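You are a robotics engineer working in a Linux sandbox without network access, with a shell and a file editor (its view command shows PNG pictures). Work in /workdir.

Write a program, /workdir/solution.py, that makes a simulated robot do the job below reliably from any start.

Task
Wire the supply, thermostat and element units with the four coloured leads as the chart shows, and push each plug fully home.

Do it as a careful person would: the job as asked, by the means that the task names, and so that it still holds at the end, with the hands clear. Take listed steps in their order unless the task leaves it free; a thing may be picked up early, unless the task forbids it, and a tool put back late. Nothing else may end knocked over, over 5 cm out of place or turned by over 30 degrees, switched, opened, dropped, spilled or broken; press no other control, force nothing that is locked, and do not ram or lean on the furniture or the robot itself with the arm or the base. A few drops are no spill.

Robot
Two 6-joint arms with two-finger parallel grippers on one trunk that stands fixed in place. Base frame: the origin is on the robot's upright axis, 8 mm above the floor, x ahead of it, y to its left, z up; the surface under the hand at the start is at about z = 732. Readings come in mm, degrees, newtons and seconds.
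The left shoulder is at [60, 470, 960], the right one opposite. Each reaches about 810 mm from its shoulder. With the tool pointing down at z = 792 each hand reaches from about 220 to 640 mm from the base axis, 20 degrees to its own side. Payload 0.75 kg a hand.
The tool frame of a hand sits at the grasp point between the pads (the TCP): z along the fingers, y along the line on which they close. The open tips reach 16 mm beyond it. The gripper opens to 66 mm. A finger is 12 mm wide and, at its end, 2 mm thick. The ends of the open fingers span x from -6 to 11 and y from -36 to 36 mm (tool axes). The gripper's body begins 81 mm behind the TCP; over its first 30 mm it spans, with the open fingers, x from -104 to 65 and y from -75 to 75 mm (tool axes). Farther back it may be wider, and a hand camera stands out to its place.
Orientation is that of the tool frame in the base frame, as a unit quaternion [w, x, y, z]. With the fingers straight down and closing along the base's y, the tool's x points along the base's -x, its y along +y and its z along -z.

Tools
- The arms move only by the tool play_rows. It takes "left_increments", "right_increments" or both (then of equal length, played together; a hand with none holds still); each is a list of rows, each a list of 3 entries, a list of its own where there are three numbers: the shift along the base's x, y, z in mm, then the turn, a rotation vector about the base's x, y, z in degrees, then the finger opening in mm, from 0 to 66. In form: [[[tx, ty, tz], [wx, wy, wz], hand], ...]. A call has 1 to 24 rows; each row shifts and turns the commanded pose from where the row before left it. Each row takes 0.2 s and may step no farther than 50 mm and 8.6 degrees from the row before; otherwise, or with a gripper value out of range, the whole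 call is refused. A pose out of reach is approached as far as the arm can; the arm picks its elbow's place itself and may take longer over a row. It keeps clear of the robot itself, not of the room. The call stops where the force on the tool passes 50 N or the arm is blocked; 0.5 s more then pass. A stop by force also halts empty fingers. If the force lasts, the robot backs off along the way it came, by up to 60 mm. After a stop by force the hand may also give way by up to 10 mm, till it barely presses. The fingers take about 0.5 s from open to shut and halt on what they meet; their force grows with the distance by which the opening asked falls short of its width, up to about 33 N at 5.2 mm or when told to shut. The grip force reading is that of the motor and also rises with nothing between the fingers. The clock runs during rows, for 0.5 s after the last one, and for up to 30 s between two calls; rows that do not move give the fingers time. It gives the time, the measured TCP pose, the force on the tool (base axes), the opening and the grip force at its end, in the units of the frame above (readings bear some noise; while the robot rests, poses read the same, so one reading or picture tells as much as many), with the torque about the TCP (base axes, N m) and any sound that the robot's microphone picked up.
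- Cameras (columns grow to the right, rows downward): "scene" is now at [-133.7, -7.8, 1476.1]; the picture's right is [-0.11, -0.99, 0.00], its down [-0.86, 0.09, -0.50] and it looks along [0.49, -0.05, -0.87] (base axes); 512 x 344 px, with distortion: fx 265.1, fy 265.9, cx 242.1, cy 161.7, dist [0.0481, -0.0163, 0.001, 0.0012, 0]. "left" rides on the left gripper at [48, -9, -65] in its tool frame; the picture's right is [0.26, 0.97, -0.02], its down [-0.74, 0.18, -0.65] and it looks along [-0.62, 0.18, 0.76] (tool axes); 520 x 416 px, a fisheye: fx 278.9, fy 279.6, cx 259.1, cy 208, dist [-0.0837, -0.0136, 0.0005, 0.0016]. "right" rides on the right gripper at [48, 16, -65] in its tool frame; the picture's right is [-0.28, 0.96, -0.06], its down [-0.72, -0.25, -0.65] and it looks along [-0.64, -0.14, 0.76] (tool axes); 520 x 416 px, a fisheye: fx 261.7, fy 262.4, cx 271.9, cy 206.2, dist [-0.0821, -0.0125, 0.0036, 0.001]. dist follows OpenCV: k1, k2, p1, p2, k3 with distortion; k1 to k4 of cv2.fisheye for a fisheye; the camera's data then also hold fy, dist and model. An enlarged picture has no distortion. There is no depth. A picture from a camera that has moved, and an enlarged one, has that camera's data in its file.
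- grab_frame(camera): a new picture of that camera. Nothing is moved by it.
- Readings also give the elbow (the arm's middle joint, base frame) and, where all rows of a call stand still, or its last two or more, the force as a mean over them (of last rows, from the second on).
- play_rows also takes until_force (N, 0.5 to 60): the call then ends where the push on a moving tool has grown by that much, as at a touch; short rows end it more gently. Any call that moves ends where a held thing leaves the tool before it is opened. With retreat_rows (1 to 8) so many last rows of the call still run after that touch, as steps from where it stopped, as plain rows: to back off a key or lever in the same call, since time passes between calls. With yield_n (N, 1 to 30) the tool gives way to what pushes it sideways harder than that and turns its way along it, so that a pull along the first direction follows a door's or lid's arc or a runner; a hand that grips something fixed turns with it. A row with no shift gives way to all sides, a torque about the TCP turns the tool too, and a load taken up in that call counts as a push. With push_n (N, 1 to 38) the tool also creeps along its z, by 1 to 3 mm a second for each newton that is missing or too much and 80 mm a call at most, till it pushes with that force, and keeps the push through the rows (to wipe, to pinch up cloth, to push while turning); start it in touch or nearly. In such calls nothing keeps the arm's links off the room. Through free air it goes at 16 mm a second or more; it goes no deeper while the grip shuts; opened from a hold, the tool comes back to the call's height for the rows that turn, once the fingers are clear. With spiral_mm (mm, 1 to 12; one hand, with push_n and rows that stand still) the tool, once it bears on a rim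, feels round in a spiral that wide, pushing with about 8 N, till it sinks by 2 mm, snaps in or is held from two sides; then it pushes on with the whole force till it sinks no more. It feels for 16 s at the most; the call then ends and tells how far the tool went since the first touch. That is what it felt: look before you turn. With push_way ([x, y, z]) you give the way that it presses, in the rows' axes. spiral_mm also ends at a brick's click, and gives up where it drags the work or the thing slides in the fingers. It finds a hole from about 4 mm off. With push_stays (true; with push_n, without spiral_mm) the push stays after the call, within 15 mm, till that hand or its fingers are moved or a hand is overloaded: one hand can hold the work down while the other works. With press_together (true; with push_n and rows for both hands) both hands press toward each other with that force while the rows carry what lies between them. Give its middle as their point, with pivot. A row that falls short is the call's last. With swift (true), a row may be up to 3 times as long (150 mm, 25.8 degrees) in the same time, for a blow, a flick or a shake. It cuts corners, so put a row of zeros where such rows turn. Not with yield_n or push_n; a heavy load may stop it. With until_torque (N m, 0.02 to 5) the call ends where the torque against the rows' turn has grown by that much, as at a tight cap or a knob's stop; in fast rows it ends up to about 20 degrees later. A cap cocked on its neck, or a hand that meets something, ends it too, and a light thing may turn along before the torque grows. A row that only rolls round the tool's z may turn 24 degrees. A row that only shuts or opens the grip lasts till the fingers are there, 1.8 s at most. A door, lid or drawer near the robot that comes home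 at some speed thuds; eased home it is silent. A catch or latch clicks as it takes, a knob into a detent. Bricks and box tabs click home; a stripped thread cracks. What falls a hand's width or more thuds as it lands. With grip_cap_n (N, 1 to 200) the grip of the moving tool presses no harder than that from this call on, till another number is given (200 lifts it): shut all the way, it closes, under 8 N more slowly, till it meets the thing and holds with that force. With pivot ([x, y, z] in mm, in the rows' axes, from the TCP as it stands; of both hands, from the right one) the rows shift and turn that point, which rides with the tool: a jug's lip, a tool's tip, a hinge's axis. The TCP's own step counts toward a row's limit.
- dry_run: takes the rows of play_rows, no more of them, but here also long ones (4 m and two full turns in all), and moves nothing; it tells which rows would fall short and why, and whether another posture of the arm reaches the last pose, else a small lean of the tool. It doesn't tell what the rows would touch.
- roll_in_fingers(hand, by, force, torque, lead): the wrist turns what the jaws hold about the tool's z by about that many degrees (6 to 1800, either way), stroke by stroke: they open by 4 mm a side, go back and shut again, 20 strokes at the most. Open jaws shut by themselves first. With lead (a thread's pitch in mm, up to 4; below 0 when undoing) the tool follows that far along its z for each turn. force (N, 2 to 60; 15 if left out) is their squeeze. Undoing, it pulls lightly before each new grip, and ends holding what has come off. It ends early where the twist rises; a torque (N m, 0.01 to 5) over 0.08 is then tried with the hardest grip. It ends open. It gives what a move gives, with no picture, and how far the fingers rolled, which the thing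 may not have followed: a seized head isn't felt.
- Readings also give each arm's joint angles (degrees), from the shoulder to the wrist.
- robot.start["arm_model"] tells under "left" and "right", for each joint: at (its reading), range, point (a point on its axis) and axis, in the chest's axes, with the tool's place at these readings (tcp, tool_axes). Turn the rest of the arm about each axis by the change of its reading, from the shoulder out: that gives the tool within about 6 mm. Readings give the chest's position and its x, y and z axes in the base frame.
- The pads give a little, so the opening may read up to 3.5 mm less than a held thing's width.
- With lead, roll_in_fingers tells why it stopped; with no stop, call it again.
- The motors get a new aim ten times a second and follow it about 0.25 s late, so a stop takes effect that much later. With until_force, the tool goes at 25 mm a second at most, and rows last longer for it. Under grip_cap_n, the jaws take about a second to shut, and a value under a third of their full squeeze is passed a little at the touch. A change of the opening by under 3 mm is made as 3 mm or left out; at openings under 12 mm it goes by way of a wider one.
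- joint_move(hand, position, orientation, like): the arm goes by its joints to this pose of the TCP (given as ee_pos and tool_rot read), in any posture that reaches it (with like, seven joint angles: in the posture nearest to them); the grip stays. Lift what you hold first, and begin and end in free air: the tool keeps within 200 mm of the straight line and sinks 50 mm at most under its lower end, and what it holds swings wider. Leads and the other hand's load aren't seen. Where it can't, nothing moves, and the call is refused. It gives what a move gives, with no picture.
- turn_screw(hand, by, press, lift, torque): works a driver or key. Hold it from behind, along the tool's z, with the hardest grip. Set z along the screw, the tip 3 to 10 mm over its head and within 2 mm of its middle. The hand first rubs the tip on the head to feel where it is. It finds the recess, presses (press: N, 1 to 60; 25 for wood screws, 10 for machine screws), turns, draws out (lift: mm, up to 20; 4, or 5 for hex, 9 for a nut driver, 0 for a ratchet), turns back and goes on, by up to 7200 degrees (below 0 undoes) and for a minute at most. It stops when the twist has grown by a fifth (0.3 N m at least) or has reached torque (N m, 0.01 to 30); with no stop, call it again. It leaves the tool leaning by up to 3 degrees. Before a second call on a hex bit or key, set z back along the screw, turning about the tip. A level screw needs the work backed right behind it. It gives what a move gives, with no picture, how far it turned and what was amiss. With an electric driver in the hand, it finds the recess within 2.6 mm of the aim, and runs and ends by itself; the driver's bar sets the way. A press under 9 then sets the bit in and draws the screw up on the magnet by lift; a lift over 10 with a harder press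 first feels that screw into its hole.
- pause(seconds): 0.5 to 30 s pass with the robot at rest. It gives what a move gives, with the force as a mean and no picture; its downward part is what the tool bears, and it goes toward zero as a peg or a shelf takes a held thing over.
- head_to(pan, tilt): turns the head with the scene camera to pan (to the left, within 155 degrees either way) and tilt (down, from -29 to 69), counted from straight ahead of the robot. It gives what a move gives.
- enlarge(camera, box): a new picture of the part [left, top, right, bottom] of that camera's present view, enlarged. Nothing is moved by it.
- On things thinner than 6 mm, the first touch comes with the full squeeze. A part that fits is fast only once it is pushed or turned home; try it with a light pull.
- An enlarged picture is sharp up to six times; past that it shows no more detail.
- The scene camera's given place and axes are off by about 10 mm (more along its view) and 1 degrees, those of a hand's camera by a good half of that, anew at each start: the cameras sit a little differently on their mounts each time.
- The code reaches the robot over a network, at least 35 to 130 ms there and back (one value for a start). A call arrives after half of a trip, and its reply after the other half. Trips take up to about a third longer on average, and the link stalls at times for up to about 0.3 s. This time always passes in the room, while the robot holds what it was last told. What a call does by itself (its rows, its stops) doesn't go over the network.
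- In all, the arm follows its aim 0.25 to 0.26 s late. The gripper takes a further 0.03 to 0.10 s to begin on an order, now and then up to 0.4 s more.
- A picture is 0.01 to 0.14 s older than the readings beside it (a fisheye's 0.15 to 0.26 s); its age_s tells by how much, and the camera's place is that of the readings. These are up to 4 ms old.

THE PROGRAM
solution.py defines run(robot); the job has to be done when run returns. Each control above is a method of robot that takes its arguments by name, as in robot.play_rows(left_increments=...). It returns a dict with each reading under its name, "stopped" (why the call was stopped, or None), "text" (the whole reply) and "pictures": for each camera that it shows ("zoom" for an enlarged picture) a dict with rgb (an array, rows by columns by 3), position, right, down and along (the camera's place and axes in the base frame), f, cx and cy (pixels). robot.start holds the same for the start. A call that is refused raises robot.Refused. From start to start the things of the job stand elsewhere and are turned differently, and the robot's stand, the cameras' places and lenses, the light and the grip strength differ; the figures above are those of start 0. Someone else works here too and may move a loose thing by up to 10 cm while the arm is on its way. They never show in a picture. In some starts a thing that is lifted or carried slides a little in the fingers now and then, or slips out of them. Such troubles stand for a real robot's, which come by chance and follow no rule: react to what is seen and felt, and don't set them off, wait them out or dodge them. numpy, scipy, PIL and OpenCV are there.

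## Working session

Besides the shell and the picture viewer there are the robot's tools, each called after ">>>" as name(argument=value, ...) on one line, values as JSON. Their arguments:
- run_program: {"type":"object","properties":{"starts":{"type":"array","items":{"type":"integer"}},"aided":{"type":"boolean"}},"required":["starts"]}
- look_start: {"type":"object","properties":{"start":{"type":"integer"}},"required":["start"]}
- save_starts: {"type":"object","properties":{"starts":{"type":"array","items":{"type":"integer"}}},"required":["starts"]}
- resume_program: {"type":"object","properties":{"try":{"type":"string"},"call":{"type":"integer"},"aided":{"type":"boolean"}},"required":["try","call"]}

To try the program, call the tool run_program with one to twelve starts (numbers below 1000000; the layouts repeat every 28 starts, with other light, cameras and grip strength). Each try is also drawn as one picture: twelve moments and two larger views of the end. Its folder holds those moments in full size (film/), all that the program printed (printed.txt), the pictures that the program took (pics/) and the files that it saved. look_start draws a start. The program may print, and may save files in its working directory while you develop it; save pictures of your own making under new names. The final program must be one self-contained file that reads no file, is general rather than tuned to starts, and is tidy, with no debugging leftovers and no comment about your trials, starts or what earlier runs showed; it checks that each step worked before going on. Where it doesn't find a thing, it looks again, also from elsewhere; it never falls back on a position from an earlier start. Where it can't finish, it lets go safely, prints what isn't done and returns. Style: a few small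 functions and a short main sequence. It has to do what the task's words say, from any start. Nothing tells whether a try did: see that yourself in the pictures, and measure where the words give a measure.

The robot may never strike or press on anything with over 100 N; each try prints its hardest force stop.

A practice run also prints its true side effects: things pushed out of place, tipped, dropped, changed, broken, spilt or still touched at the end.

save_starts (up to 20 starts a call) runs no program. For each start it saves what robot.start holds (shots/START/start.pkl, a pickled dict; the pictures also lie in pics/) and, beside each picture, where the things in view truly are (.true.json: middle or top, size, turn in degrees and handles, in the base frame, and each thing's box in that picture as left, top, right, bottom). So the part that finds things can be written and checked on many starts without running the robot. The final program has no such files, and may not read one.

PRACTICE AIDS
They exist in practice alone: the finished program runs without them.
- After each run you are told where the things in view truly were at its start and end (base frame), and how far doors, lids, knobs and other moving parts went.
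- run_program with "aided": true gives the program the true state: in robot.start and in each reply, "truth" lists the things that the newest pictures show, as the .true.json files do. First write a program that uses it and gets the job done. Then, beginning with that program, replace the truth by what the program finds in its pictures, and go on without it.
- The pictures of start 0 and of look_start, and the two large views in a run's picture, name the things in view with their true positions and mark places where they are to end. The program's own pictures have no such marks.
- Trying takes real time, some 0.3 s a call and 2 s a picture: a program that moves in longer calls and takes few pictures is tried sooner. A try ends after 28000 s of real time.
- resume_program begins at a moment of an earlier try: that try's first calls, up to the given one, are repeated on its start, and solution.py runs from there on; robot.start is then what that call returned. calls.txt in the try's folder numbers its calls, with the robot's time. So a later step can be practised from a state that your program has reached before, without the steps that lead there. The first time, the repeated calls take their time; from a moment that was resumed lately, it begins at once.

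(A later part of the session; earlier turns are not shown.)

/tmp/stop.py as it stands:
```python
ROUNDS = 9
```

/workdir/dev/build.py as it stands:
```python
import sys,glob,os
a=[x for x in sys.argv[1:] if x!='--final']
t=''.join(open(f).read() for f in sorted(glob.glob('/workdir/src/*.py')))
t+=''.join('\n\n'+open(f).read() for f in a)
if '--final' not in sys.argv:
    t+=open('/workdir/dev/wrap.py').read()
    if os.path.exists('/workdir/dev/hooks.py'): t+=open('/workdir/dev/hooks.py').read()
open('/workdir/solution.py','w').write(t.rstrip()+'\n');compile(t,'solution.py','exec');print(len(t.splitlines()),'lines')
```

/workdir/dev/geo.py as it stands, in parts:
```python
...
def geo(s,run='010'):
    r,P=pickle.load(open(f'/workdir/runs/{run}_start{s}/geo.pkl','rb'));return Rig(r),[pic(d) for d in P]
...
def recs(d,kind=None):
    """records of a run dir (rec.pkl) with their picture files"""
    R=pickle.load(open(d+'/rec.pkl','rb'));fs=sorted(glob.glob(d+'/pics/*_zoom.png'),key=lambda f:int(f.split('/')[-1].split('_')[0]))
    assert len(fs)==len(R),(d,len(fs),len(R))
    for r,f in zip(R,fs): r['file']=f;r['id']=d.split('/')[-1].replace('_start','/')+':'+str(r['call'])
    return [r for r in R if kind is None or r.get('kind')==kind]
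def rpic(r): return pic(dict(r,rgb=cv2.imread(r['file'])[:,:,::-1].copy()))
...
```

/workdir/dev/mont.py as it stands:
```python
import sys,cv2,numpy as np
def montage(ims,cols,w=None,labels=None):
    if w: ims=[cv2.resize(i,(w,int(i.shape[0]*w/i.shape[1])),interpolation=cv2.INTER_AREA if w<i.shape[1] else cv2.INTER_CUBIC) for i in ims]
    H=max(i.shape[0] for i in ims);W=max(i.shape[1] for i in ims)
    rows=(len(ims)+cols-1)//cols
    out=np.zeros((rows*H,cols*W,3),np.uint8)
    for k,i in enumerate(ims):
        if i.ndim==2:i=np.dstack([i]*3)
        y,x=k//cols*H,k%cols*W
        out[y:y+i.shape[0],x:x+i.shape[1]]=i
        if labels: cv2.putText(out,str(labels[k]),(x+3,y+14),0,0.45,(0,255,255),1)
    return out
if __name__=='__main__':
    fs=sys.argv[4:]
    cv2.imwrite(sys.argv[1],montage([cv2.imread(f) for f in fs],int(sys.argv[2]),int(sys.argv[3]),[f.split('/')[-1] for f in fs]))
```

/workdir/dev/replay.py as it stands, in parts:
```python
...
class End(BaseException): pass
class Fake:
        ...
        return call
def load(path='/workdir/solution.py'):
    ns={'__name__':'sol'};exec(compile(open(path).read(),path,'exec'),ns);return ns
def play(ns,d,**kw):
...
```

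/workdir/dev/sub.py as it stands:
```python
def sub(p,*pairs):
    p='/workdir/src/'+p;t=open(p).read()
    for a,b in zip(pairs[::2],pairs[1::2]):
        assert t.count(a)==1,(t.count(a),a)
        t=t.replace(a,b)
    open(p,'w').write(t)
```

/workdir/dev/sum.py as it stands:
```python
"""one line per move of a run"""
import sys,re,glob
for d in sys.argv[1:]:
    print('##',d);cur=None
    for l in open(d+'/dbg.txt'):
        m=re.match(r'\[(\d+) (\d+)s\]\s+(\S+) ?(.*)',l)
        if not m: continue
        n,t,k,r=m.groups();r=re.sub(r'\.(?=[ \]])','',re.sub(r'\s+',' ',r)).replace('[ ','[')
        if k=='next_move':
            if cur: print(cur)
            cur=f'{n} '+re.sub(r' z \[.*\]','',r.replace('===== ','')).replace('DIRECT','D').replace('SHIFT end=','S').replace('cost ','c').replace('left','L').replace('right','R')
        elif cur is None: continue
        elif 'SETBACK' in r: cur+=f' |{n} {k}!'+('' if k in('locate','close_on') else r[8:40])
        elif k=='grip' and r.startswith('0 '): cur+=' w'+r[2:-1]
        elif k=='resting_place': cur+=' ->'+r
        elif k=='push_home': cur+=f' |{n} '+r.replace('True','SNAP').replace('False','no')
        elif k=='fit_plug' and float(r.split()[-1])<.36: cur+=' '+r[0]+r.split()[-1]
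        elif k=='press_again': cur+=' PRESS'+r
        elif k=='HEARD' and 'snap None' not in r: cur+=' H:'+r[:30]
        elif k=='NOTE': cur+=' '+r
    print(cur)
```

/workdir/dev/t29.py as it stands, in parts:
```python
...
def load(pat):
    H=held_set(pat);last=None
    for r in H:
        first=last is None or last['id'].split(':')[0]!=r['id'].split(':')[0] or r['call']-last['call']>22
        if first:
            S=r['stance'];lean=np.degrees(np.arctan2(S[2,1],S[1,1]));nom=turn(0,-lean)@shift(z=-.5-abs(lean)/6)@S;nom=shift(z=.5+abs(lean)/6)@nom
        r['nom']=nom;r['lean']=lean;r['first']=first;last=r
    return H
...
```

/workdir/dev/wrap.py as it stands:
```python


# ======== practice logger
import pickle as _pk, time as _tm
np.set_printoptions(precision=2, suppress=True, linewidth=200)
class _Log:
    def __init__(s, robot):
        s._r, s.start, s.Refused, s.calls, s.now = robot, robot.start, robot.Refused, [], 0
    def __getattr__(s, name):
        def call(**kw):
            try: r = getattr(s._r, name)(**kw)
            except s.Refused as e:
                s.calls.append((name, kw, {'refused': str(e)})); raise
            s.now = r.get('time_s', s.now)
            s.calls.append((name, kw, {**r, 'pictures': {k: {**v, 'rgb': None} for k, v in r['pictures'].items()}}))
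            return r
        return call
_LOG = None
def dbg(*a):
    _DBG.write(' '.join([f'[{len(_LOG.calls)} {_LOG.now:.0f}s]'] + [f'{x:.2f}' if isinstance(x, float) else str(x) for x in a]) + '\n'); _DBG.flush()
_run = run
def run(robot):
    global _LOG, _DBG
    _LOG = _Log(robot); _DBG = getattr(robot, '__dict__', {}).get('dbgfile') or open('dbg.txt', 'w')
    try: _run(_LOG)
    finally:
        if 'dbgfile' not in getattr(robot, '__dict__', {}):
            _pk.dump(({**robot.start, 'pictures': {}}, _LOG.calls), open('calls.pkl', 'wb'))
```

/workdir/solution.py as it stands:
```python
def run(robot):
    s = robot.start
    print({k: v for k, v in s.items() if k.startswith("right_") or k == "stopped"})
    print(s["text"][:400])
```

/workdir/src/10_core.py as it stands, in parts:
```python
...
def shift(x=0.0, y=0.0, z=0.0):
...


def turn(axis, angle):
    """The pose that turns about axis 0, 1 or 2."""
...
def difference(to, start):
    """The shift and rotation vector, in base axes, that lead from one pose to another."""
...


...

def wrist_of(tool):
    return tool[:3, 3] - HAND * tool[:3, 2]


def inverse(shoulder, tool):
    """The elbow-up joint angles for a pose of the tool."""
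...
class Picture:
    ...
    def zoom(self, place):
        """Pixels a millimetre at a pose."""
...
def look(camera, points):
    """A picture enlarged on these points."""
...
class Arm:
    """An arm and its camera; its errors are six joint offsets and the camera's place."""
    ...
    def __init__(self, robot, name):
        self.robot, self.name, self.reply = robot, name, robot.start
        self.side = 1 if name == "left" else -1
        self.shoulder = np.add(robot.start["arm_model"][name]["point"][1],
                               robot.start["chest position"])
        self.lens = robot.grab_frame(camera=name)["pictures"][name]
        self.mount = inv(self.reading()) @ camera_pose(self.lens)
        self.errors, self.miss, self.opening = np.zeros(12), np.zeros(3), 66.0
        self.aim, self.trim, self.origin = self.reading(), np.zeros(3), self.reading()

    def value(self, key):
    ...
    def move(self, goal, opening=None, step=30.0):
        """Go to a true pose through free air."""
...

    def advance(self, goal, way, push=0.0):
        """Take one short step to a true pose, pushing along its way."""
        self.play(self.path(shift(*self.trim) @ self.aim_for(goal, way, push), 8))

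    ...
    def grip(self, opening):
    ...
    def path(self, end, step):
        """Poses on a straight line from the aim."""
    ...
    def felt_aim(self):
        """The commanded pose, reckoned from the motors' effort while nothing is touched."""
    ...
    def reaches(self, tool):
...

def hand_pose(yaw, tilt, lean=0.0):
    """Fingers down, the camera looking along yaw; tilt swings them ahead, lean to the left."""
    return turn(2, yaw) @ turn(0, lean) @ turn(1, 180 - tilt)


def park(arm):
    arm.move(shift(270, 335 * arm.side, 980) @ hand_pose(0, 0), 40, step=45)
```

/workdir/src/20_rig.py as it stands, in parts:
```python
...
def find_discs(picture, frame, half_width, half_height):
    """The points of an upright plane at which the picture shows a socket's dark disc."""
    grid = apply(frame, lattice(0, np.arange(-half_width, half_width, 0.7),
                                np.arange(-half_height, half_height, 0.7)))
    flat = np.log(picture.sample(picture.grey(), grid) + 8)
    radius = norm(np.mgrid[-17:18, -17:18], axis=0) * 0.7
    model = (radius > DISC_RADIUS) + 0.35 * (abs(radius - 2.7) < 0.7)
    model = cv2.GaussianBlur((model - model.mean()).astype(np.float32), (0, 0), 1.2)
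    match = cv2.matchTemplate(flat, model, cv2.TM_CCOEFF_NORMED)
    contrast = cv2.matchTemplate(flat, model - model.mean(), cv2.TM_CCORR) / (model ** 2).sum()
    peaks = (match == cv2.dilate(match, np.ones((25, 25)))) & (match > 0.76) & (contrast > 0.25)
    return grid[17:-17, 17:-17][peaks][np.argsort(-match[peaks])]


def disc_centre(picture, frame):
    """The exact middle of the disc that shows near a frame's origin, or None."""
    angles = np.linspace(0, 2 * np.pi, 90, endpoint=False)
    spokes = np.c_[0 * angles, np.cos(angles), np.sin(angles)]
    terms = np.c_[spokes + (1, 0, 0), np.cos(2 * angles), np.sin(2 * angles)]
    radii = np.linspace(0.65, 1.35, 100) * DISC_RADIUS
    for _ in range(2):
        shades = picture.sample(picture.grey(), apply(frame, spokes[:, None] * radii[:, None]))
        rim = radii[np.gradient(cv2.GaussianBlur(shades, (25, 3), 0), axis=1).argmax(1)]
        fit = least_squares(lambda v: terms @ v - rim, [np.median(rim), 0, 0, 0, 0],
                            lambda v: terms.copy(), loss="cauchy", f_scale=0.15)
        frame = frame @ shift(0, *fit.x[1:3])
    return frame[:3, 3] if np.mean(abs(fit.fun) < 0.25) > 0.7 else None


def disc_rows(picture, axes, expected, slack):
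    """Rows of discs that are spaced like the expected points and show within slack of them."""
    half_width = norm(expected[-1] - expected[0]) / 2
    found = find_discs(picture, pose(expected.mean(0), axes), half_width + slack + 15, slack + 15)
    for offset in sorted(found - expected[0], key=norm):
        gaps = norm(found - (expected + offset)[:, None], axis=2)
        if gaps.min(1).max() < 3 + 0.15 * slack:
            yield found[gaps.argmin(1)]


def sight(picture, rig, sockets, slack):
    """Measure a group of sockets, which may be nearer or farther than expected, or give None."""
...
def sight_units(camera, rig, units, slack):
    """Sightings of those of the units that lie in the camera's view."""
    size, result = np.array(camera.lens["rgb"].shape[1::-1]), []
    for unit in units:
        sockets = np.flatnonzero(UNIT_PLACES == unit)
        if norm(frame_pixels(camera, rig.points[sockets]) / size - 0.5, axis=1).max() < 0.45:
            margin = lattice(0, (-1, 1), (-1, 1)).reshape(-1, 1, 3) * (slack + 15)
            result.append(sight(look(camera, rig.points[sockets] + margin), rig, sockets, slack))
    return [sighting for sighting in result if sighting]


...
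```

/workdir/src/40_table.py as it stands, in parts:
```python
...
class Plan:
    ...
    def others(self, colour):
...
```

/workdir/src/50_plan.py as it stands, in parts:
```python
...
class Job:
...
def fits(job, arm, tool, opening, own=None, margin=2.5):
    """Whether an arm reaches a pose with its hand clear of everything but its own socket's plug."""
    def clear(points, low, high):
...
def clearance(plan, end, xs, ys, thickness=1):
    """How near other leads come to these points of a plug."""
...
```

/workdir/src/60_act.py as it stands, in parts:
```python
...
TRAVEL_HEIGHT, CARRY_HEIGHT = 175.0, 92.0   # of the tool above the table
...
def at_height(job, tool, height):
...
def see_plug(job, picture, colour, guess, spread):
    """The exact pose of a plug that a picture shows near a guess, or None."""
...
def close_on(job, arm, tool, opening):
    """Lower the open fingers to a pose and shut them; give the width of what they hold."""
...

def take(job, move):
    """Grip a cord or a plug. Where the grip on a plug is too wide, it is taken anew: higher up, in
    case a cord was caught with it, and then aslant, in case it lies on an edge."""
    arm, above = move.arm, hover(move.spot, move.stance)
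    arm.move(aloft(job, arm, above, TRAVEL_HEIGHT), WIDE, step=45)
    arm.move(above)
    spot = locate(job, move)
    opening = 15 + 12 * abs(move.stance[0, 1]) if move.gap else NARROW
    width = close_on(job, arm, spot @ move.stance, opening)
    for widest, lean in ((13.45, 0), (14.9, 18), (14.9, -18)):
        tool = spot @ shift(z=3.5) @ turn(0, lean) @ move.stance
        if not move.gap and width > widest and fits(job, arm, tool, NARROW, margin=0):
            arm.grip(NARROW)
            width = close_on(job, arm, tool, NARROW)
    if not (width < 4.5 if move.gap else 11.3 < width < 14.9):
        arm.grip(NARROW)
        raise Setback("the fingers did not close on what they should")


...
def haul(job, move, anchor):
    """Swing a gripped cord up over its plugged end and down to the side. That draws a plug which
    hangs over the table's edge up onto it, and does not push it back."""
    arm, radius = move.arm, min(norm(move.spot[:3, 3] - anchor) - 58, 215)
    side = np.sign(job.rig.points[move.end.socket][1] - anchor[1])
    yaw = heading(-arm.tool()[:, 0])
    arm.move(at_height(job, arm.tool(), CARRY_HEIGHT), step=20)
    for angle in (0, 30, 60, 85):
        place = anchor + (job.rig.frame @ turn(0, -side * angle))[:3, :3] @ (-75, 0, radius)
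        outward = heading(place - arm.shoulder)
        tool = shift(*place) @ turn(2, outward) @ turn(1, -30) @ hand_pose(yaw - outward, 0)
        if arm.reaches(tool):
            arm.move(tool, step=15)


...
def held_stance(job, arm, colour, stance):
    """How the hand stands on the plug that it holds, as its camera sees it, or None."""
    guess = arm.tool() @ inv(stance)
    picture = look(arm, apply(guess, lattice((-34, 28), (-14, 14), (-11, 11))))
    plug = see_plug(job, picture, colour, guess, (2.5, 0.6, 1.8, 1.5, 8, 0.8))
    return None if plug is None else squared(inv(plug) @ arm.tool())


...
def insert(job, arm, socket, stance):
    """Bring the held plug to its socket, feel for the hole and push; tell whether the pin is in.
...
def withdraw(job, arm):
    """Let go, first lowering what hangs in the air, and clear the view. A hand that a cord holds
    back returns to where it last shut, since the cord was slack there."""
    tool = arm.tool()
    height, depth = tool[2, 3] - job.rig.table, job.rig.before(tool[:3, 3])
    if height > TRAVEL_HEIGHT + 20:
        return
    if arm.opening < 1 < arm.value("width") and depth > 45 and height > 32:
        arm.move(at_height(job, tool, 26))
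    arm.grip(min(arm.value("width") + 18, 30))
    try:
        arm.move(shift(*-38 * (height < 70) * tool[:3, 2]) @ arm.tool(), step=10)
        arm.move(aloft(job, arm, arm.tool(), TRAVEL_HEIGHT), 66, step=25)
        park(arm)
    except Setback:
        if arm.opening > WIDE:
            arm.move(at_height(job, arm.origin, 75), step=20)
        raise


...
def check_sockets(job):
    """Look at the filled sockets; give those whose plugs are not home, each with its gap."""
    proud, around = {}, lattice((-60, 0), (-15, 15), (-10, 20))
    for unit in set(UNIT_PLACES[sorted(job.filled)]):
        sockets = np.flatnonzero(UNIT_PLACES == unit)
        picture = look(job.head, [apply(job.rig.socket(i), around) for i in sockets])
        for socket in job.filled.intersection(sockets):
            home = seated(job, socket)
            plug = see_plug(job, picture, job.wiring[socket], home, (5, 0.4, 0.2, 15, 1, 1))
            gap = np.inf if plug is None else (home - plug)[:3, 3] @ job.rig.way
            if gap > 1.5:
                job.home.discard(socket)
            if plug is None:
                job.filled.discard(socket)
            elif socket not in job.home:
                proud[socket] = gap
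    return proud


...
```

>>> resume_program(try="043_start117", call=277)

```text
start 117: the program ran to its end; ended at 297 s after 0 calls; force stops 0; side effects: none; picture: runs/045_start117/film.png
truly, at the start (base frame, mm): blue lead middle [226.0, 42.0, 735.0]; blue plug middle [292.0, 259.0, 739.0], turned -137.0 degrees; blue plug middle [237.0, -196.0, 739.0], turned -42.0 degrees; red lead middle [326.0, 139.0, 737.0]; red plug middle [360.0, 295.0, 739.0], turned -64.0 degrees; red plug middle [245.0, -3.0, 739.0], turned 174.0 degrees; green lead middle [301.0, -27.0, 735.0]; green plug middle [340.0, 216.0, 739.0], turned 58.0 degrees; green plug middle [263.0, -271.0, 739.0], turned -125.0 degrees; brown lead middle [352.0, 19.0, 735.0]; brown plug middle [445.0, 179.0, 739.0], turned 171.0 degrees; brown plug middle [309.0, -166.0, 739.0], turned -93.0 degrees
truly, at the end (base frame, mm): blue lead middle [216.0, 38.0, 735.0]; blue plug middle [293.0, 259.0, 739.0], turned -126.0 degrees; blue plug middle [239.0, -199.0, 739.0], turned 119.0 degrees; red lead middle [420.0, -128.0, 764.0]; red plug middle [489.0, -30.0, 776.0], turned -90.0 degrees; red plug middle [383.0, -131.0, 740.0], turned -177.0 degrees; green lead middle [301.0, -27.0, 735.0]; green plug middle [340.0, 216.0, 739.0], turned 13.0 degrees; green plug middle [263.0, -271.0, 739.0], turned 116.0 degrees; brown lead middle [395.0, 115.0, 757.0]; brown plug middle [491.0, 203.0, 776.0], turned 64.0 degrees; brown plug middle [489.0, 19.0, 776.0], turned 80.0 degrees; wiring chart middle [750.0, -13.0, 873.0], turned -89.0 degrees
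{'stopped': None, 'right_ee_pos': [407.6, -197.2, 753.7], 'right_tool_rot': [-0.206, 0.924, -0.288, 0.142], 'right_ft_force': [-2.1, -2.5, 4.3], 'right_mean force': [-1.95, -2.21, 4.63], 'right_moment': [-0.14, 0.08, 0.11], 'right_width': 20.2, 'right_gripper_force': 0.0, 'right_joint angles': [38.1, 29.7, 0.0, 121.5, -0.9, -0.1, -106.4], 'right_elbow': [216.9, -345.8, 1191.2]}
time_s: 296.6
left_ee_pos: [274.3, 323.0, 991.5]
left_tool_rot: [0.012, 0.02, 0.999, -0.041]
left_ft_force: [5.0, -3.2, -0.4]
left_mean force: [4.6, -3.37, -0.74]
left_moment: [-0.07, -0.28, 0.0]
left_width: 39.7
left_gripper_force: 0.1
left_joint angles: [31.9, -19.5, 0.0, 123.4, 3.5, 72.5, 28.6]
left_elbow: [22.9, 493.0, 1263.0]
right_ee_pos: [407.6, -197.2, 753.7]
right_tool_rot: [-0.206, 0.924
```

>>> resume_program(try="043_start117", call=278)

```text
start 117: the program ran to its end; ended at 303 s after 0 calls; force stops 0; side effects: rig red lead is still touched; picture: runs/046_start117/film.png
truly, at the start (base frame, mm): blue lead middle [226.0, 42.0, 735.0]; blue plug middle [292.0, 259.0, 739.0], turned -137.0 degrees; blue plug middle [237.0, -196.0, 739.0], turned -42.0 degrees; red lead middle [326.0, 139.0, 737.0]; red plug middle [360.0, 295.0, 739.0], turned -64.0 degrees; red plug middle [245.0, -3.0, 739.0], turned 174.0 degrees; green lead middle [301.0, -27.0, 735.0]; green plug middle [340.0, 216.0, 739.0], turned 58.0 degrees; green plug middle [263.0, -271.0, 739.0], turned -125.0 degrees; brown lead middle [352.0, 19.0, 735.0]; brown plug middle [445.0, 179.0, 739.0], turned 171.0 degrees; brown plug middle [309.0, -166.0, 739.0], turned -93.0 degrees
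truly, at the end (base frame, mm): blue lead middle [216.0, 38.0, 735.0]; blue plug middle [293.0, 259.0, 739.0], turned -126.0 degrees; blue plug middle [239.0, -199.0, 739.0], turned 119.0 degrees; red lead middle [413.0, -94.0, 767.0]; red plug middle [489.0, -29.0, 776.0], turned -90.0 degrees; red plug middle [361.0, -91.0, 741.0], turned -165.0 degrees; green lead middle [301.0, -27.0, 735.0]; green plug middle [340.0, 216.0, 739.0], turned 13.0 degrees; green plug middle [263.0, -271.0, 739.0], turned 116.0 degrees; brown lead middle [395.0, 115.0, 757.0]; brown plug middle [491.0, 203.0, 776.0], turned 64.0 degrees; brown plug middle [489.0, 19.0, 776.0], turned 80.0 degrees; wiring chart middle [750.0, -13.0, 873.0], turned -89.0 degrees
{'stopped': 'stopped in row 24 (right hand): the arm was blocked (hand on something outside); the commanded pose is now the measured one', 'right_ee_pos': [365.0, -141.8, 761.6], 'right_tool_rot': [-0.108, 0.018, 0.966, -0.233], 'right_ft_force': [7.4, 9.7, -1.0], 'right_moment': [-0.05, -0.08, -0.06], 'right_width': 20.5, 'right_gripper_force': 0.0, 'right_joint angles': [50.1, 55.6, 0.0, 63.3, 173.3, -90.1, -126.0], 'right_elbow': [240.0, -254.0, 1080.1]}
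time_s: 303.3
left_ee_pos: [274.4, 323.0, 991.4]
left_tool_rot: [0.012, 0.02, 0.999, -0.041]
left_ft_force: [1.2, -0.8, 1.0]
left_moment: [0.14, 0.09, 0.0]
left_width: 39.7
left_gripper_force: 0.0
left_joint angles: [31.9, -19.5, 0.0, 123.4, 3.5, 72.5, 28.6]
left_elbow: [22.9, 492.9, 1262.9]
right_ee_pos: [365.0, -141.8, 761.6]
right_tool_rot: [-0.108, 0.018, 0.966, -0.233]
right_ft_force: [7.4, 9
```

>>> resume_program(try="043_start117", call=299)

```text
start 117: the program ran to its end; ended at 330 s after 0 calls; force stops 0; side effects: none; picture: runs/047_start117/film.png
truly, at the start (base frame, mm): blue lead middle [226.0, 42.0, 735.0]; blue plug middle [292.0, 259.0, 739.0], turned -137.0 degrees; blue plug middle [237.0, -196.0, 739.0], turned -42.0 degrees; red lead middle [326.0, 139.0, 737.0]; red plug middle [360.0, 295.0, 739.0], turned -64.0 degrees; red plug middle [245.0, -3.0, 739.0], turned 174.0 degrees; green lead middle [301.0, -27.0, 735.0]; green plug middle [340.0, 216.0, 739.0], turned 58.0 degrees; green plug middle [263.0, -271.0, 739.0], turned -125.0 degrees; brown lead middle [352.0, 19.0, 735.0]; brown plug middle [445.0, 179.0, 739.0], turned 171.0 degrees; brown plug middle [309.0, -166.0, 739.0], turned -93.0 degrees
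truly, at the end (base frame, mm): blue lead middle [216.0, 38.0, 735.0]; blue plug middle [293.0, 259.0, 739.0], turned -126.0 degrees; blue plug middle [239.0, -199.0, 739.0], turned 119.0 degrees; red lead middle [411.0, -98.0, 767.0]; red plug middle [489.0, -29.0, 776.0], turned -90.0 degrees; red plug middle [367.0, -90.0, 740.0], turned -169.0 degrees; green lead middle [301.0, -27.0, 735.0]; green plug middle [340.0, 216.0, 739.0], turned 13.0 degrees; green plug middle [263.0, -271.0, 739.0], turned 116.0 degrees; brown lead middle [395.0, 115.0, 757.0]; brown plug middle [491.0, 203.0, 776.0], turned 64.0 degrees; brown plug middle [489.0, 19.0, 776.0], turned 80.0 degrees
{'stopped': None, 'right_ee_pos': [309.5, -248.6, 950.2], 'right_tool_rot': [0.109, -0.351, 0.93, 0.011], 'right_ft_force': [-3.7, -4.3, -0.4], 'right_moment': [-0.27, 0.17, 0.0], 'right_width': 40.0, 'right_gripper_force': 0.0, 'right_joint angles': [43.8, -8.1, 0.0, 121.7, 175.4, -54.4, -175.3], 'right_elbow': [72.0, -458.0, 1265.1]}
time_s: 329.6
left_ee_pos: [274.4, 323.1, 991.4]
left_tool_rot: [0.012, 0.02, 0.999, -0.041]
left_ft_force: [1.2, -0.8, 1.2]
left_moment: [0.16, 0.1, 0.0]
left_width: 39.7
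left_gripper_force: 0.0
left_joint angles: [31.9, -19.5, 0.0, 123.4, 3.5, 72.5, 28.6]
left_elbow: [22.9, 492.9, 1262.9]
right_ee_pos: [309.5, -248.6, 950.2]
right_tool_rot: [0.109, -0.351, 0.93, 0.011]
right_ft_force: [-3.7, -4.
```

```bash
cd /workdir; python3 dev/build.py; python3 - <<'E'
import glob,pickle,numpy as np
for f in sorted(glob.glob('runs/04[124]_start*/calls.pkl')):
    s,l=pickle.load(open(f,'rb'))
    q=np.array([r[a+'_joint angles'] for n,k,r in l if n=='play_rows' and 'refused' not in r for a in('left','right')])
    print(f[5:-10].replace('_start','/'),q[:,5].min(),abs(q[:,4]).max(),abs(q[:,6]).max(),end=' | ')
E
python3 - <<'E'
import sys; sys.path.insert(0,'/workdir/dev')
import geo,cv2,numpy as np
rs=[r for r in geo.recs('runs/044_start117','locate') if r['call']>270]+[r for r in geo.recs('runs/044_start117','survey') if r['call']>268][::2][:5]
im=[cv2.resize(geo.rpic(r).rgb[:,:,::-1],(300,300)) for r in rs]
im+= [0*im[0]]*(10-len(im))
cv2.imwrite('view/m.png',np.vstack([np.hstack(im[:5]),np.hstack(im[5:10])]))
E
grep -A45 "^\[272 " runs/044_start117/dbg.txt | grep -v adv | cut -c1-150 | head -16
```

```text
1383 lines
041/56 13.0 80.5 164.7 | 041/57 14.6 72.2 166.4 | 041/66 12.0 71.2 168.0 | 041/67 24.2 52.2 164.6 | 041/69 13.5 83.5 164.0 | 041/70 19.5 49.4 167.7 | 041/71 23.2 48.6 159.1 | 041/72 13.6 54.4 163.1 | 041/73 23.0 53.0 162.0 | 041/75 19.5 48.0 162.3 | 041/80 19.8 47.8 166.3 | 041/83 13.8 61.6 159.4 | 042/101 22.8 50.3 162.4 | 042/102 17.2 53.9 166.9 | 042/104 22.7 46.8 160.5 | 042/105 22.7 56.6 163.2 | 042/106 22.5 53.7 167.9 | 042/107 21.4 52.2 162.8 | 042/109 22.6 48.9 164.1 | 042/110 23.3 49.1 157.7 | 042/91 28.4 49.7 164.8 | 042/92 20.4 63.6 165.7 | 042/93 20.5 50.6 164.4 | 042/96 20.8 49.7 164.1 | 044/115 21.4 55.1 160.5 | 044/117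 0.3 94.8 173.0 | 044/130 25.1 48.2 107.9 | [272 292s] next_move ===== red 5 right DIRECT [ 382. -160.  738.  120.] z [ 0.45  0.   -0.89] cost 0
[275 301s] fit_plug right [ 3.41  2.6   0.56 23.93 -1.93  2.14] 0.51
[275 301s] locate [3.41 2.6  0.   0.   0.   1.68]
[283 309s]    grip 0 17.60
[283 309s] close_on [ 1.35  0.37  0.02 -0.01  0.13  0.17] 18.10
[284 310s]    grip 23.00 22.60
[292 318s]    grip 0 17.70
[292 318s] close_on [ 1.73  1.56  0.21  0.02  0.02 -0.01] 18.20
[293 319s]    grip 23.00 22.70
[301 327s]    grip 0 17.50
[301 327s] close_on [-0.04 -0.16 -0.42  0.12 -0.64  0.22] 18.00
[302 328s]    grip 23.00 22.50
[303 329s]    grip 30 29.30
[307 338s] fit_plug scene [ 0.87  0.01  0.    2.14 -0.58 -0.12] 0.45
[307 338s] fit_plug scene [ 0.46 -0.08  0.    7.3  -0.23  0.66] 0.38
[308 338s] fit_plug scene [ 0.7  -0.23 -0.    0.65 -0.39 -0.55] 0.46
```

View /workdir/view/m.png

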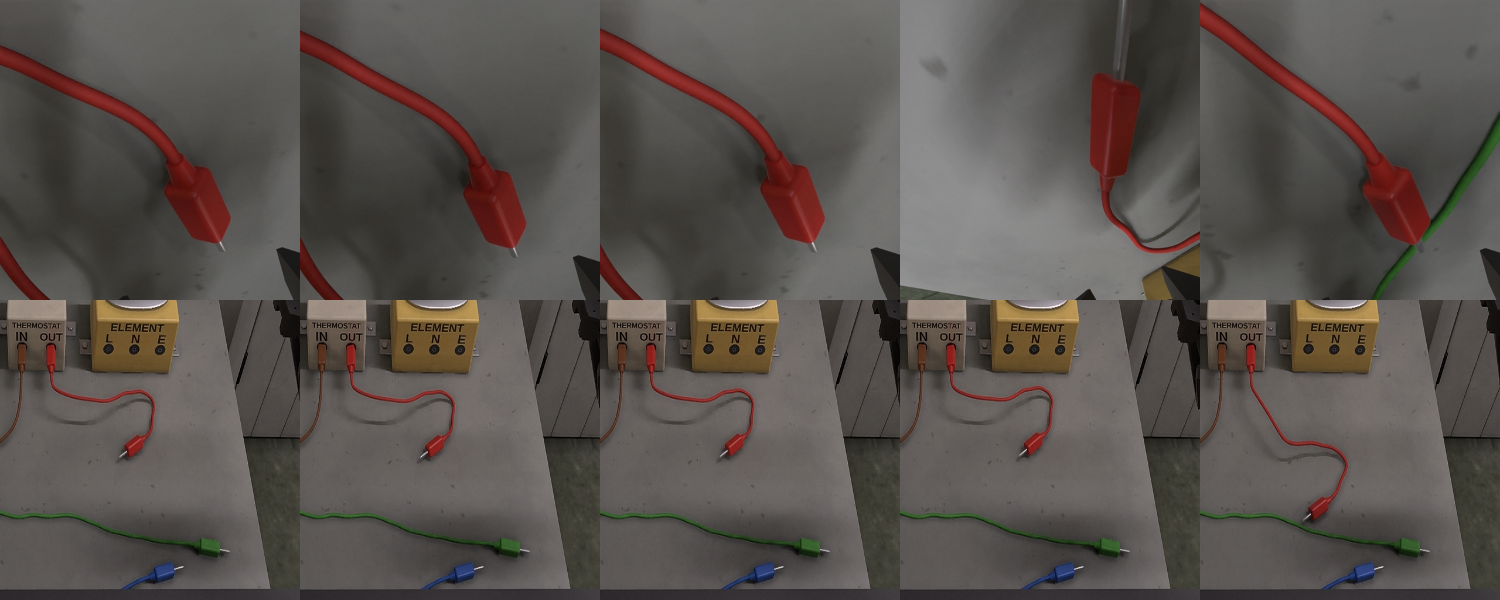

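```bash
cd /workdir; cat > dev/t49.py <<'E'
"""why wide sightings fail"""
import sys,io; sys.path.insert(0,'dev')
from replay import *
for d in sys.argv[1:]:
    src=open(d+'/solution.py').read()
    src=src.replace("    return grid[17:-17, 17:-17][peaks]","    LOG.append('M'+str(np.sort(match[(match == cv2.dilate(match, np.ones((25, 25))))&(contrast>.25)])[::-1][:5].round(2)))\n    return grid[17:-17, 17:-17][peaks]")
    src=src.replace("    return frame[:3, 3] if np.mean","    LOG.append('r%.2f/%.1f'%(np.mean(abs(fit.fun) < 0.25),picture.zoom(frame)))\n    return frame[:3, 3] if np.mean")
    ns={'__name__':'s','LOG':[]}; exec(src,ns); si=ns['sight']; n=[0]
    def si2(p,rig,s,slack):
        ns['LOG'].clear(); r=si(p,rig,s,slack)
        if slack==60 and not r and n[0]<3: n[0]+=1; print(d[-3:],p.camera.name,' '.join(ns['LOG']))
        return r
    def stop(*a): raise End('')
    ns.update(sight=si2,read_chart=stop)
    try: ns['run'](Fake(d,out=io.StringIO(),stop=80))
    except End as e: pass
E
python3 dev/t49.py runs/044_start130 runs/044_start115
```

```text
130 right M[0.96 0.95 0.94 0.71 0.61] M[0.85 0.82 0.78 0.73 0.72] M[0.95 0.93 0.9  0.69 0.6 ] M[0.73 0.73 0.72 0.68 0.64] M[0.83 0.78 0.73 0.69 0.57]
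130 right M[0.91 0.88 0.85 0.61 0.53] M[0.76 0.72 0.7  0.63 0.51] M[0.95 0.95 0.94 0.58 0.53] M[0.61 0.58 0.56 0.55 0.47] M[0.94 0.91 0.86 0.62 0.51]
130 right M[0.97 0.97 0.95 0.71 0.67] M[0.9  0.88 0.85 0.67 0.65] M[0.96 0.95 0.92 0.68 0.67] M[0.74 0.71 0.7  0.66 0.53] M[0.9  0.85 0.8  0.64 0.63]
Looking again: the right camera did not see the sockets well enough.
115 left M[0.9  0.89 0.87 0.62 0.53] M[0.78 0.76 0.72 0.61 0.57] M[0.92 0.89 0.84 0.61 0.56] M[0.65 0.63 0.62 0.58 0.58] M[0.81 0.74 0.66 0.56 0.56]
115 left M[0.83 0.74 0.68 0.56 0.53] M[0.85 0.84 0.81 0.55 0.53] M[0.67 0.63 0.61 0.56 0.56] M[0.83 0.78 0.74 0.61 0.54] M[0.62 0.61 0.59 0.59 0.58]
Looking again: the left camera did not see the sockets well enough.
```

```bash
cd /workdir && cat >> dev/t49.py <<'E'
E
python3 - <<'E'
import sys,io; sys.path.insert(0,'/workdir/dev')
from replay import *
d='runs/044_start130'
ns=load(d+'/solution.py'); fd=ns['find_discs']; dr=ns['disc_rows']; n=[0]
def dr2(p,axes,exp,slack):
    if p.camera.name=='right' and n[0]<3:
        n[0]+=1
        hw=np.linalg.norm(exp[-1]-exp[0])/2
        print(exp.round(),fd(p,ns['pose'](exp.mean(0),axes),hw+slack+15,slack+15).round(), [[ns['disc_centre'](p,ns['pose'](q,axes)) for q in r] for r in dr(p,axes,exp,slack)])
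    return dr(p,axes,exp,slack)
ns['disc_rows']=dr2
try: ns['run'](Fake(d,out=io.StringIO(),stop=60))
except End: pass
E
```

```text
[[ 501.  -98.  777.]
 [ 503. -141.  777.]
 [ 505. -184.  777.]] [[ 506. -198.  757.]
 [ 504. -154.  764.]
 [ 501. -112.  770.]] []
[[ 475. -100.  801.]
 [ 478. -143.  801.]
 [ 480. -186.  801.]] [[ 480. -193.  784.]
 [ 478. -154.  789.]
 [ 476. -117.  796.]] []
[[ 526.  -96.  752.]
 [ 528. -139.  752.]
 [ 531. -182.  752.]] [[ 527. -106.  745.]
 [ 529. -154.  738.]
 [ 532. -203.  730.]] []
```

```bash
cd /workdir && python3 - <<'E'
import sys; sys.path.insert(0,'dev')
from sub import sub
sub('20_rig.py',
'sorted(found - expected[0], key=norm)','sorted(found - expected[len(expected) // 2], key=norm)',
'< 3 + 0.15 * slack','< 3 + 0.2 * slack',
'''    """Sightings of those of the units that lie in the camera's view."""
''','''    """Sightings of those of the units that lie in the camera's view. Where the slack is small,
    each socket counts by itself, as a finger may hide the others."""
''',
'''            result.append(sight(look(camera, rig.points[sockets] + margin), rig, sockets, slack))
''','''            picture = look(camera, rig.points[sockets] + margin)
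            groups = [sockets] if slack > 12 else sockets[:, None]
            result += [sight(picture, rig, group, slack) for group in groups]
''','        park(arm)\n','        arm.park()\n')
sub('10_core.py',
'''

def hand_pose(yaw, tilt, lean=0.0):
    """Fingers down, the camera looking along yaw; tilt swings them ahead, lean to the left."""
    return turn(2, yaw) @ turn(0, lean) @ turn(1, 180 - tilt)


def park(arm):
    arm.move(shift(270, 335 * arm.side, 980) @ hand_pose(0, 0), 40, step=45)
''','',
'''def wrist_of(tool):
''','''def hand_pose(yaw, tilt, lean=0.0):
    """Fingers down, the camera looking along yaw; tilt swings them ahead, lean to the left."""
    return turn(2, yaw) @ turn(0, lean) @ turn(1, 180 - tilt)


def wrist_of(tool):
''',
'''        self.lens = robot.grab_frame(camera=name)["pictures"][name]
''','''        self.rest = shift(270, 335 * self.side, 980) @ hand_pose(0, 0)
        self.lens = robot.grab_frame(camera=name)["pictures"][name]
''',
'''    def advance(self, goal, way, push=0.0):
''','''    def park(self):
        """Go out of the scene camera's way; by the joints, if the wrist has turned over."""
        if abs(self.value("joint angles")[4]) > 110:
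            self.reply = self.robot.joint_move(
                hand=self.name, position=self.rest[:3, 3].tolist(), orientation=[0, 0, 1, 0],
                like=np.insert(inverse(self.shoulder, self.rest), 2, 0).tolist())
            self.aim = self.rest
        self.move(self.rest, 40, step=45)

    def advance(self, goal, way, push=0.0):
''')
sub('60_act.py',
'''def take(job, move):
    """Grip a cord or a plug. Where the grip on a plug is too wide, it is taken anew: higher up, in
    case a cord was caught with it, and then aslant, in case it lies on an edge."""
''','''def take(job, plan, move):
    """Grip a cord or a plug. A plug that feels too wide is taken anew higher up, in case a cord
    was caught with it; with no cord near, it may be held across its edges."""
''',
'''    for widest, lean in ((13.45, 0), (14.9, 18), (14.9, -18)):
        tool = spot @ shift(z=3.5) @ turn(0, lean) @ move.stance
        if not move.gap and width > widest and fits(job, arm, tool, NARROW, margin=0):
            arm.grip(NARROW)
            width = close_on(job, arm, tool, NARROW)
    if not (width < 4.5 if move.gap else 11.3 < width < 14.9):
''','''    if not move.gap and width > 13.45:
        arm.grip(NARROW + 2)
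        width = close_on(job, arm, spot @ shift(z=3.5) @ move.stance, NARROW + 2 * (width > 16))
    alone = not move.gap and clearance(plan, move.end, range(-12, 13, 4), (-11, 11)) > 5
    if not (width < 4.5 if move.gap else 11.3 < width < (19.5 if alone else 14.9)):
''',
'    take(job, move)\n','    take(job, plan, move)\n',
'''        tool = shift(*place) @ turn(2, outward) @ turn(1, -30) @ hand_pose(yaw - outward, 0)
        if arm.reaches(tool):
            arm.move(tool, step=15)
''','''        for tilt in (30, 10):
            tool = shift(*place) @ turn(2, outward) @ turn(1, -tilt) @ hand_pose(yaw - outward, 0)
            if fits(job, arm, tool, NARROW):
                arm.move(tool, step=15)
                break
''',
'''    plug = see_plug(job, picture, colour, guess, (2.5, 0.6, 1.8, 1.5, 8, 0.8))
''','''    roll = np.interp(arm.value("width") / job.rig.scale, (14, 17), (1.5, 25))
    plug = see_plug(job, picture, colour, guess, (2.5, 0.6, 1.8, roll, 8, 0.8))
''',
'(5, 0.4, 0.2, 15, 1, 1)','(5, 0.4, 0.2, 22, 1, 1)',
'''    if height > TRAVEL_HEIGHT + 20:
        return
    if arm.opening < 1 < arm.value("width") and depth > 45 and height > 32:
        arm.move(at_height(job, tool, 26))
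''','''    if norm(difference(tool, arm.rest)) < 25:
        return
    lowered = at_height(job, tool, 26)
    if arm.opening < 1 < arm.value("width") and depth > 45 and height > 32 and arm.reaches(lowered):
        arm.move(lowered)
''',
'''        park(arm)
    except Setback:''','''        arm.park()
    except Setback:''',
'''        park(arm)
    return plan''','''        arm.park()
    return plan''',
'                park(arm)\n','                arm.park()\n')
E
awk 'length>100' src/*.py; grep -n "park" src/*.py; cat dev/resume.py
cat > /tmp/e.py <<'E'
def run(robot):
    arm = Arm(robot, "right")
    print(arm.value("joint angles"))
    arm.park()
    print(arm.value("joint angles"), difference(arm.tool(), arm.rest), difference(arm.felt_aim(), arm.aim))
E
python3 dev/build.py /tmp/e.py
```

```text
src/10_core.py:237:    def park(self):
src/20_rig.py:173:        arm.park()
src/60_act.py:259:        arm.park()
src/60_act.py:296:        arm.park()
src/60_act.py:326:                arm.park()
"""python3 dev/resume.py RUNDIR CALL [exp.py]: builds solution.py that goes on from the last round's start <= CALL"""
import sys,pickle,os
S=pickle.load(open(sys.argv[1]+'/states.pkl','rb'));k=max(c for c in S if c<=int(sys.argv[2]))
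open('/tmp/res.py','w').write(f'''_S = {S[k]!r}
def _init(self, head, arms):
    self.head, self.arms, self.rig, self.wiring, self.palette = head, arms, Rig(np.array(_S['rig'])), _S['wiring'], _S['palette']
    self.filled, self.home, self.tried = set(_S['filled']), set(_S['home']), []
    head.errors = np.array(_S['head']); self.pressed = []
    for a, (e, aim, o, sh) in zip(arms, _S['arms']): a.errors = np.array(e)
Job.__init__ = _init
_ainit = Arm.__init__
def _arm(self, robot, name):
    e, aim, o, sh = _S['arms'][name == 'right']
    robot.start.setdefault('arm_model', {{}}).setdefault(name, dict(point=[0, np.subtract(sh, robot.start['chest position'])]))
    _ainit(self, robot, name); self.aim = np.array(aim)
Arm.__init__ = _arm
''')
os.system('python3 dev/build.py /tmp/res.py '+' '.join(sys.argv[3:]));print('resume at call',k)
1402 lines
```

>>> resume_program(try="043_start117", call=299)

```text
start 117: the program ran to its end; ended at 335 s after 3 calls; force stops 0; side effects: none; picture: runs/048_start117/film.png
truly, at the start (base frame, mm): blue lead middle [226.0, 42.0, 735.0]; blue plug middle [292.0, 259.0, 739.0], turned -137.0 degrees; blue plug middle [237.0, -196.0, 739.0], turned -42.0 degrees; red lead middle [326.0, 139.0, 737.0]; red plug middle [360.0, 295.0, 739.0], turned -64.0 degrees; red plug middle [245.0, -3.0, 739.0], turned 174.0 degrees; green lead middle [301.0, -27.0, 735.0]; green plug middle [340.0, 216.0, 739.0], turned 58.0 degrees; green plug middle [263.0, -271.0, 739.0], turned -125.0 degrees; brown lead middle [352.0, 19.0, 735.0]; brown plug middle [445.0, 179.0, 739.0], turned 171.0 degrees; brown plug middle [309.0, -166.0, 739.0], turned -93.0 degrees
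truly, at the end (base frame, mm): blue lead middle [216.0, 38.0, 735.0]; blue plug middle [293.0, 259.0, 739.0], turned -126.0 degrees; blue plug middle [239.0, -199.0, 739.0], turned 119.0 degrees; red lead middle [411.0, -98.0, 767.0]; red plug middle [489.0, -29.0, 776.0], turned -90.0 degrees; red plug middle [367.0, -90.0, 740.0], turned -169.0 degrees; green lead middle [301.0, -27.0, 735.0]; green plug middle [340.0, 216.0, 739.0], turned 13.0 degrees; green plug middle [263.0, -271.0, 739.0], turned 116.0 degrees; brown lead middle [395.0, 115.0, 757.0]; brown plug middle [491.0, 203.0, 776.0], turned 64.0 degrees; brown plug middle [489.0, 19.0, 776.0], turned 80.0 degrees
[  43.8   -8.1    0.   121.7  175.4  -54.4 -175.3]
[ 32.7 -18.5   0.  124.8   0.   73.8  32.7] [-0.7  -0.5  -0.5  -0.    0.11 -0.11] [-1.36 -0.45 -1.97 -0.27  0.48  0.1 ]
```

```bash
cd /workdir && echo "ROUNDS = 3" > /tmp/stop.py && python3 dev/resume.py runs/044_start117 272 /tmp/stop.py
```

```text
1413 lines
resume at call 268
```

>>> resume_program(try="044_start117", call=268)

```text
start 117: the program ran to its end; ended at 488 s after 190 calls; force stops 0; side effects: none; picture: runs/049_start117/film.png
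truly, at the start (base frame, mm): blue lead middle [226.0, 42.0, 735.0]; blue plug middle [292.0, 259.0, 739.0], turned -137.0 degrees; blue plug middle [237.0, -196.0, 739.0], turned -42.0 degrees; red lead middle [326.0, 139.0, 737.0]; red plug middle [360.0, 295.0, 739.0], turned -64.0 degrees; red plug middle [245.0, -3.0, 739.0], turned 174.0 degrees; green lead middle [301.0, -27.0, 735.0]; green plug middle [340.0, 216.0, 739.0], turned 58.0 degrees; green plug middle [263.0, -271.0, 739.0], turned -125.0 degrees; brown lead middle [352.0, 19.0, 735.0]; brown plug middle [445.0, 179.0, 739.0], turned 171.0 degrees; brown plug middle [309.0, -166.0, 739.0], turned -93.0 degrees
truly, at the end (base frame, mm): blue lead middle [216.0, 38.0, 735.0]; blue plug middle [292.0, 259.0, 739.0], turned -125.0 degrees; blue plug middle [239.0, -199.0, 739.0], turned 126.0 degrees; red lead middle [449.0, -116.0, 792.0]; red plug middle [489.0, -30.0, 776.0], turned -90.0 degrees; red plug middle [487.0, -126.0, 776.0], turned 89.0 degrees; green lead middle [392.0, -48.0, 752.0]; green plug middle [490.0, 116.0, 776.0], turned 49.0 degrees; green plug middle [487.0, -214.0, 776.0], turned -91.0 degrees; brown lead middle [396.0, 115.0, 753.0]; brown plug middle [491.0, 204.0, 776.0], turned -13.0 degrees; brown plug middle [489.0, 19.0, 776.0], turned -124.0 degrees
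Not plugged home: supply N, element N.
```

```bash
cd /workdir && python3 dev/sum.py runs/049_start117 | cut -c1-300; grep -v adv runs/049_start117/dbg.txt | head -40 | cut -c1-140
```

```text
## runs/049_start117
10 red 5 R D [382 -160 738 120] c0 w17.7 w16.3 |53 SNAP [-0.18 -0.43 -0.34]
63 green 2 L D [331 212 738 80] c593 w12.6 |91 no [-13.97 -0.41 -1.37] |114 SNAP [1.63 0.61 -0.66]
124 green 7 R D [264 -243 738 -100] c16 w13.8 w13.4 |160 no [-15.03 0.62 -0.58] |182 SNAP [1.51 -0.46 -1.32]
[7 296s] fit_plug scene [ 0.91 -0.   -0.    2.47 -0.45 -0.15] 0.44
[7 296s] fit_plug scene [ 0.51 -0.08 -0.    7.65 -0.23  0.67] 0.37
[8 296s] fit_plug scene [ 0.8  -0.22 -0.02  0.76 -0.51 -0.57] 0.45
[10 296s] next_move ===== red 5 right DIRECT [ 382. -160.  738.  120.] z [ 0.45  0.   -0.89] cost 0
[13 305s] fit_plug right [ 3.56  2.3   0.88 21.11 -1.73  2.07] 0.48
[13 305s] locate [3.56 2.3  0.   0.   0.   1.71]
[21 312s]    grip 0 17.70
[21 312s] close_on [1.57 1.   0.14 0.2  0.27 0.15] 18.20
[22 314s]    grip 25.00 24.70
[30 321s]    grip 0 16.30
[30 321s] close_on [ 1.05  0.37  0.22 -0.12  0.22  0.02] 16.76
[33 329s] carry 14.9 [1.19 2.25 4.11]
[34 329s] fit_plug right [-2.18  0.03 -0.93  9.55 -0.54 -0.09] 0.48
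[52 345s]   HEARD snap None
[53 346s] push_home True [-0.18 -0.43 -0.34]
[55 348s]    grip 30 29.20
[59 354s] fit_plug scene [ 0.9  -0.    0.01  2.23 -0.53 -0.2 ] 0.45
[59 354s] fit_plug scene [ 0.71 -0.44  0.    6.01 -0.26  1.16] 0.37
[60 354s] fit_plug scene [ 0.79 -0.23 -0.03  0.67 -0.49 -0.57] 0.45
[61 354s] fit_plug scene [-1.05  0.14 -0.01  8.57 -0.03 -0.44] 0.42
[63 354s] next_move ===== green 2 left DIRECT [331. 212. 738.  80.] z [ 0.45  0.   -0.89] cost 593
[66 362s] fit_plug left [-0.29  1.42 -0.08  2.67 -0.34  1.94] 0.52
[66 362s] locate [-0.29  1.42  0.    0.    0.    1.93]
[74 369s]    grip 0 12.60
[74 369s] close_on [ 1.16 -0.43 -0.73  0.14 -0.17  0.54] 12.96
[78 378s] carry 12.6 [ 0.99 -0.57  3.96]
[79 378s] fit_plug left [ 0.95  0.47  0.09 -0.08 -4.13  0.81] 0.44
[91 388s] push_home False [-13.97  -0.41  -1.37]
[94 391s] fit_plug left [ 0.68  0.66 -0.19  0.08 -0.65  0.74] 0.43
[113 407s]   HEARD snap None
[114 408s] push_home True [ 1.63  0.61 -0.66]
[116 411s]    grip 30 29.60
[120 417s] fit_plug scene [ 0.89  0.03  0.    2.05 -0.51 -0.2 ] 0.44
[120 417s] fit_plug scene [ 0.63 -0.39 -0.    5.66 -0.18  1.22] 0.37
[121 417s] fit_plug scene [ 0.76 -0.23 -0.01  1.13 -0.54 -0.61] 0.45
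[121 417s] fit_plug scene [ 1.23  0.07  0.02  0.77 -0.45 -0.79] 0.44
[122 417s] fit_plug scene [-1.23  0.16  0.01  8.92 -0.07 -0.42] 0.42
[124 417s] next_move ===== green 7 right DIRECT [ 264. -243.  738. -100.] z [ 0.45 -0.12 -0.88] cost 16
[127 425s] fit_plug right [ 2.4  -0.27  0.1   0.69 -0.63 -0.09] 0.52
[127 425s] locate [ 2.4  -0.27  0.    0.    0.   -0.09]
```

```bash
cd /workdir && python3 dev/build.py && rm -rf /tmp/src_v7 && cp -r src /tmp/src_v7
```

```text
1395 lines
```

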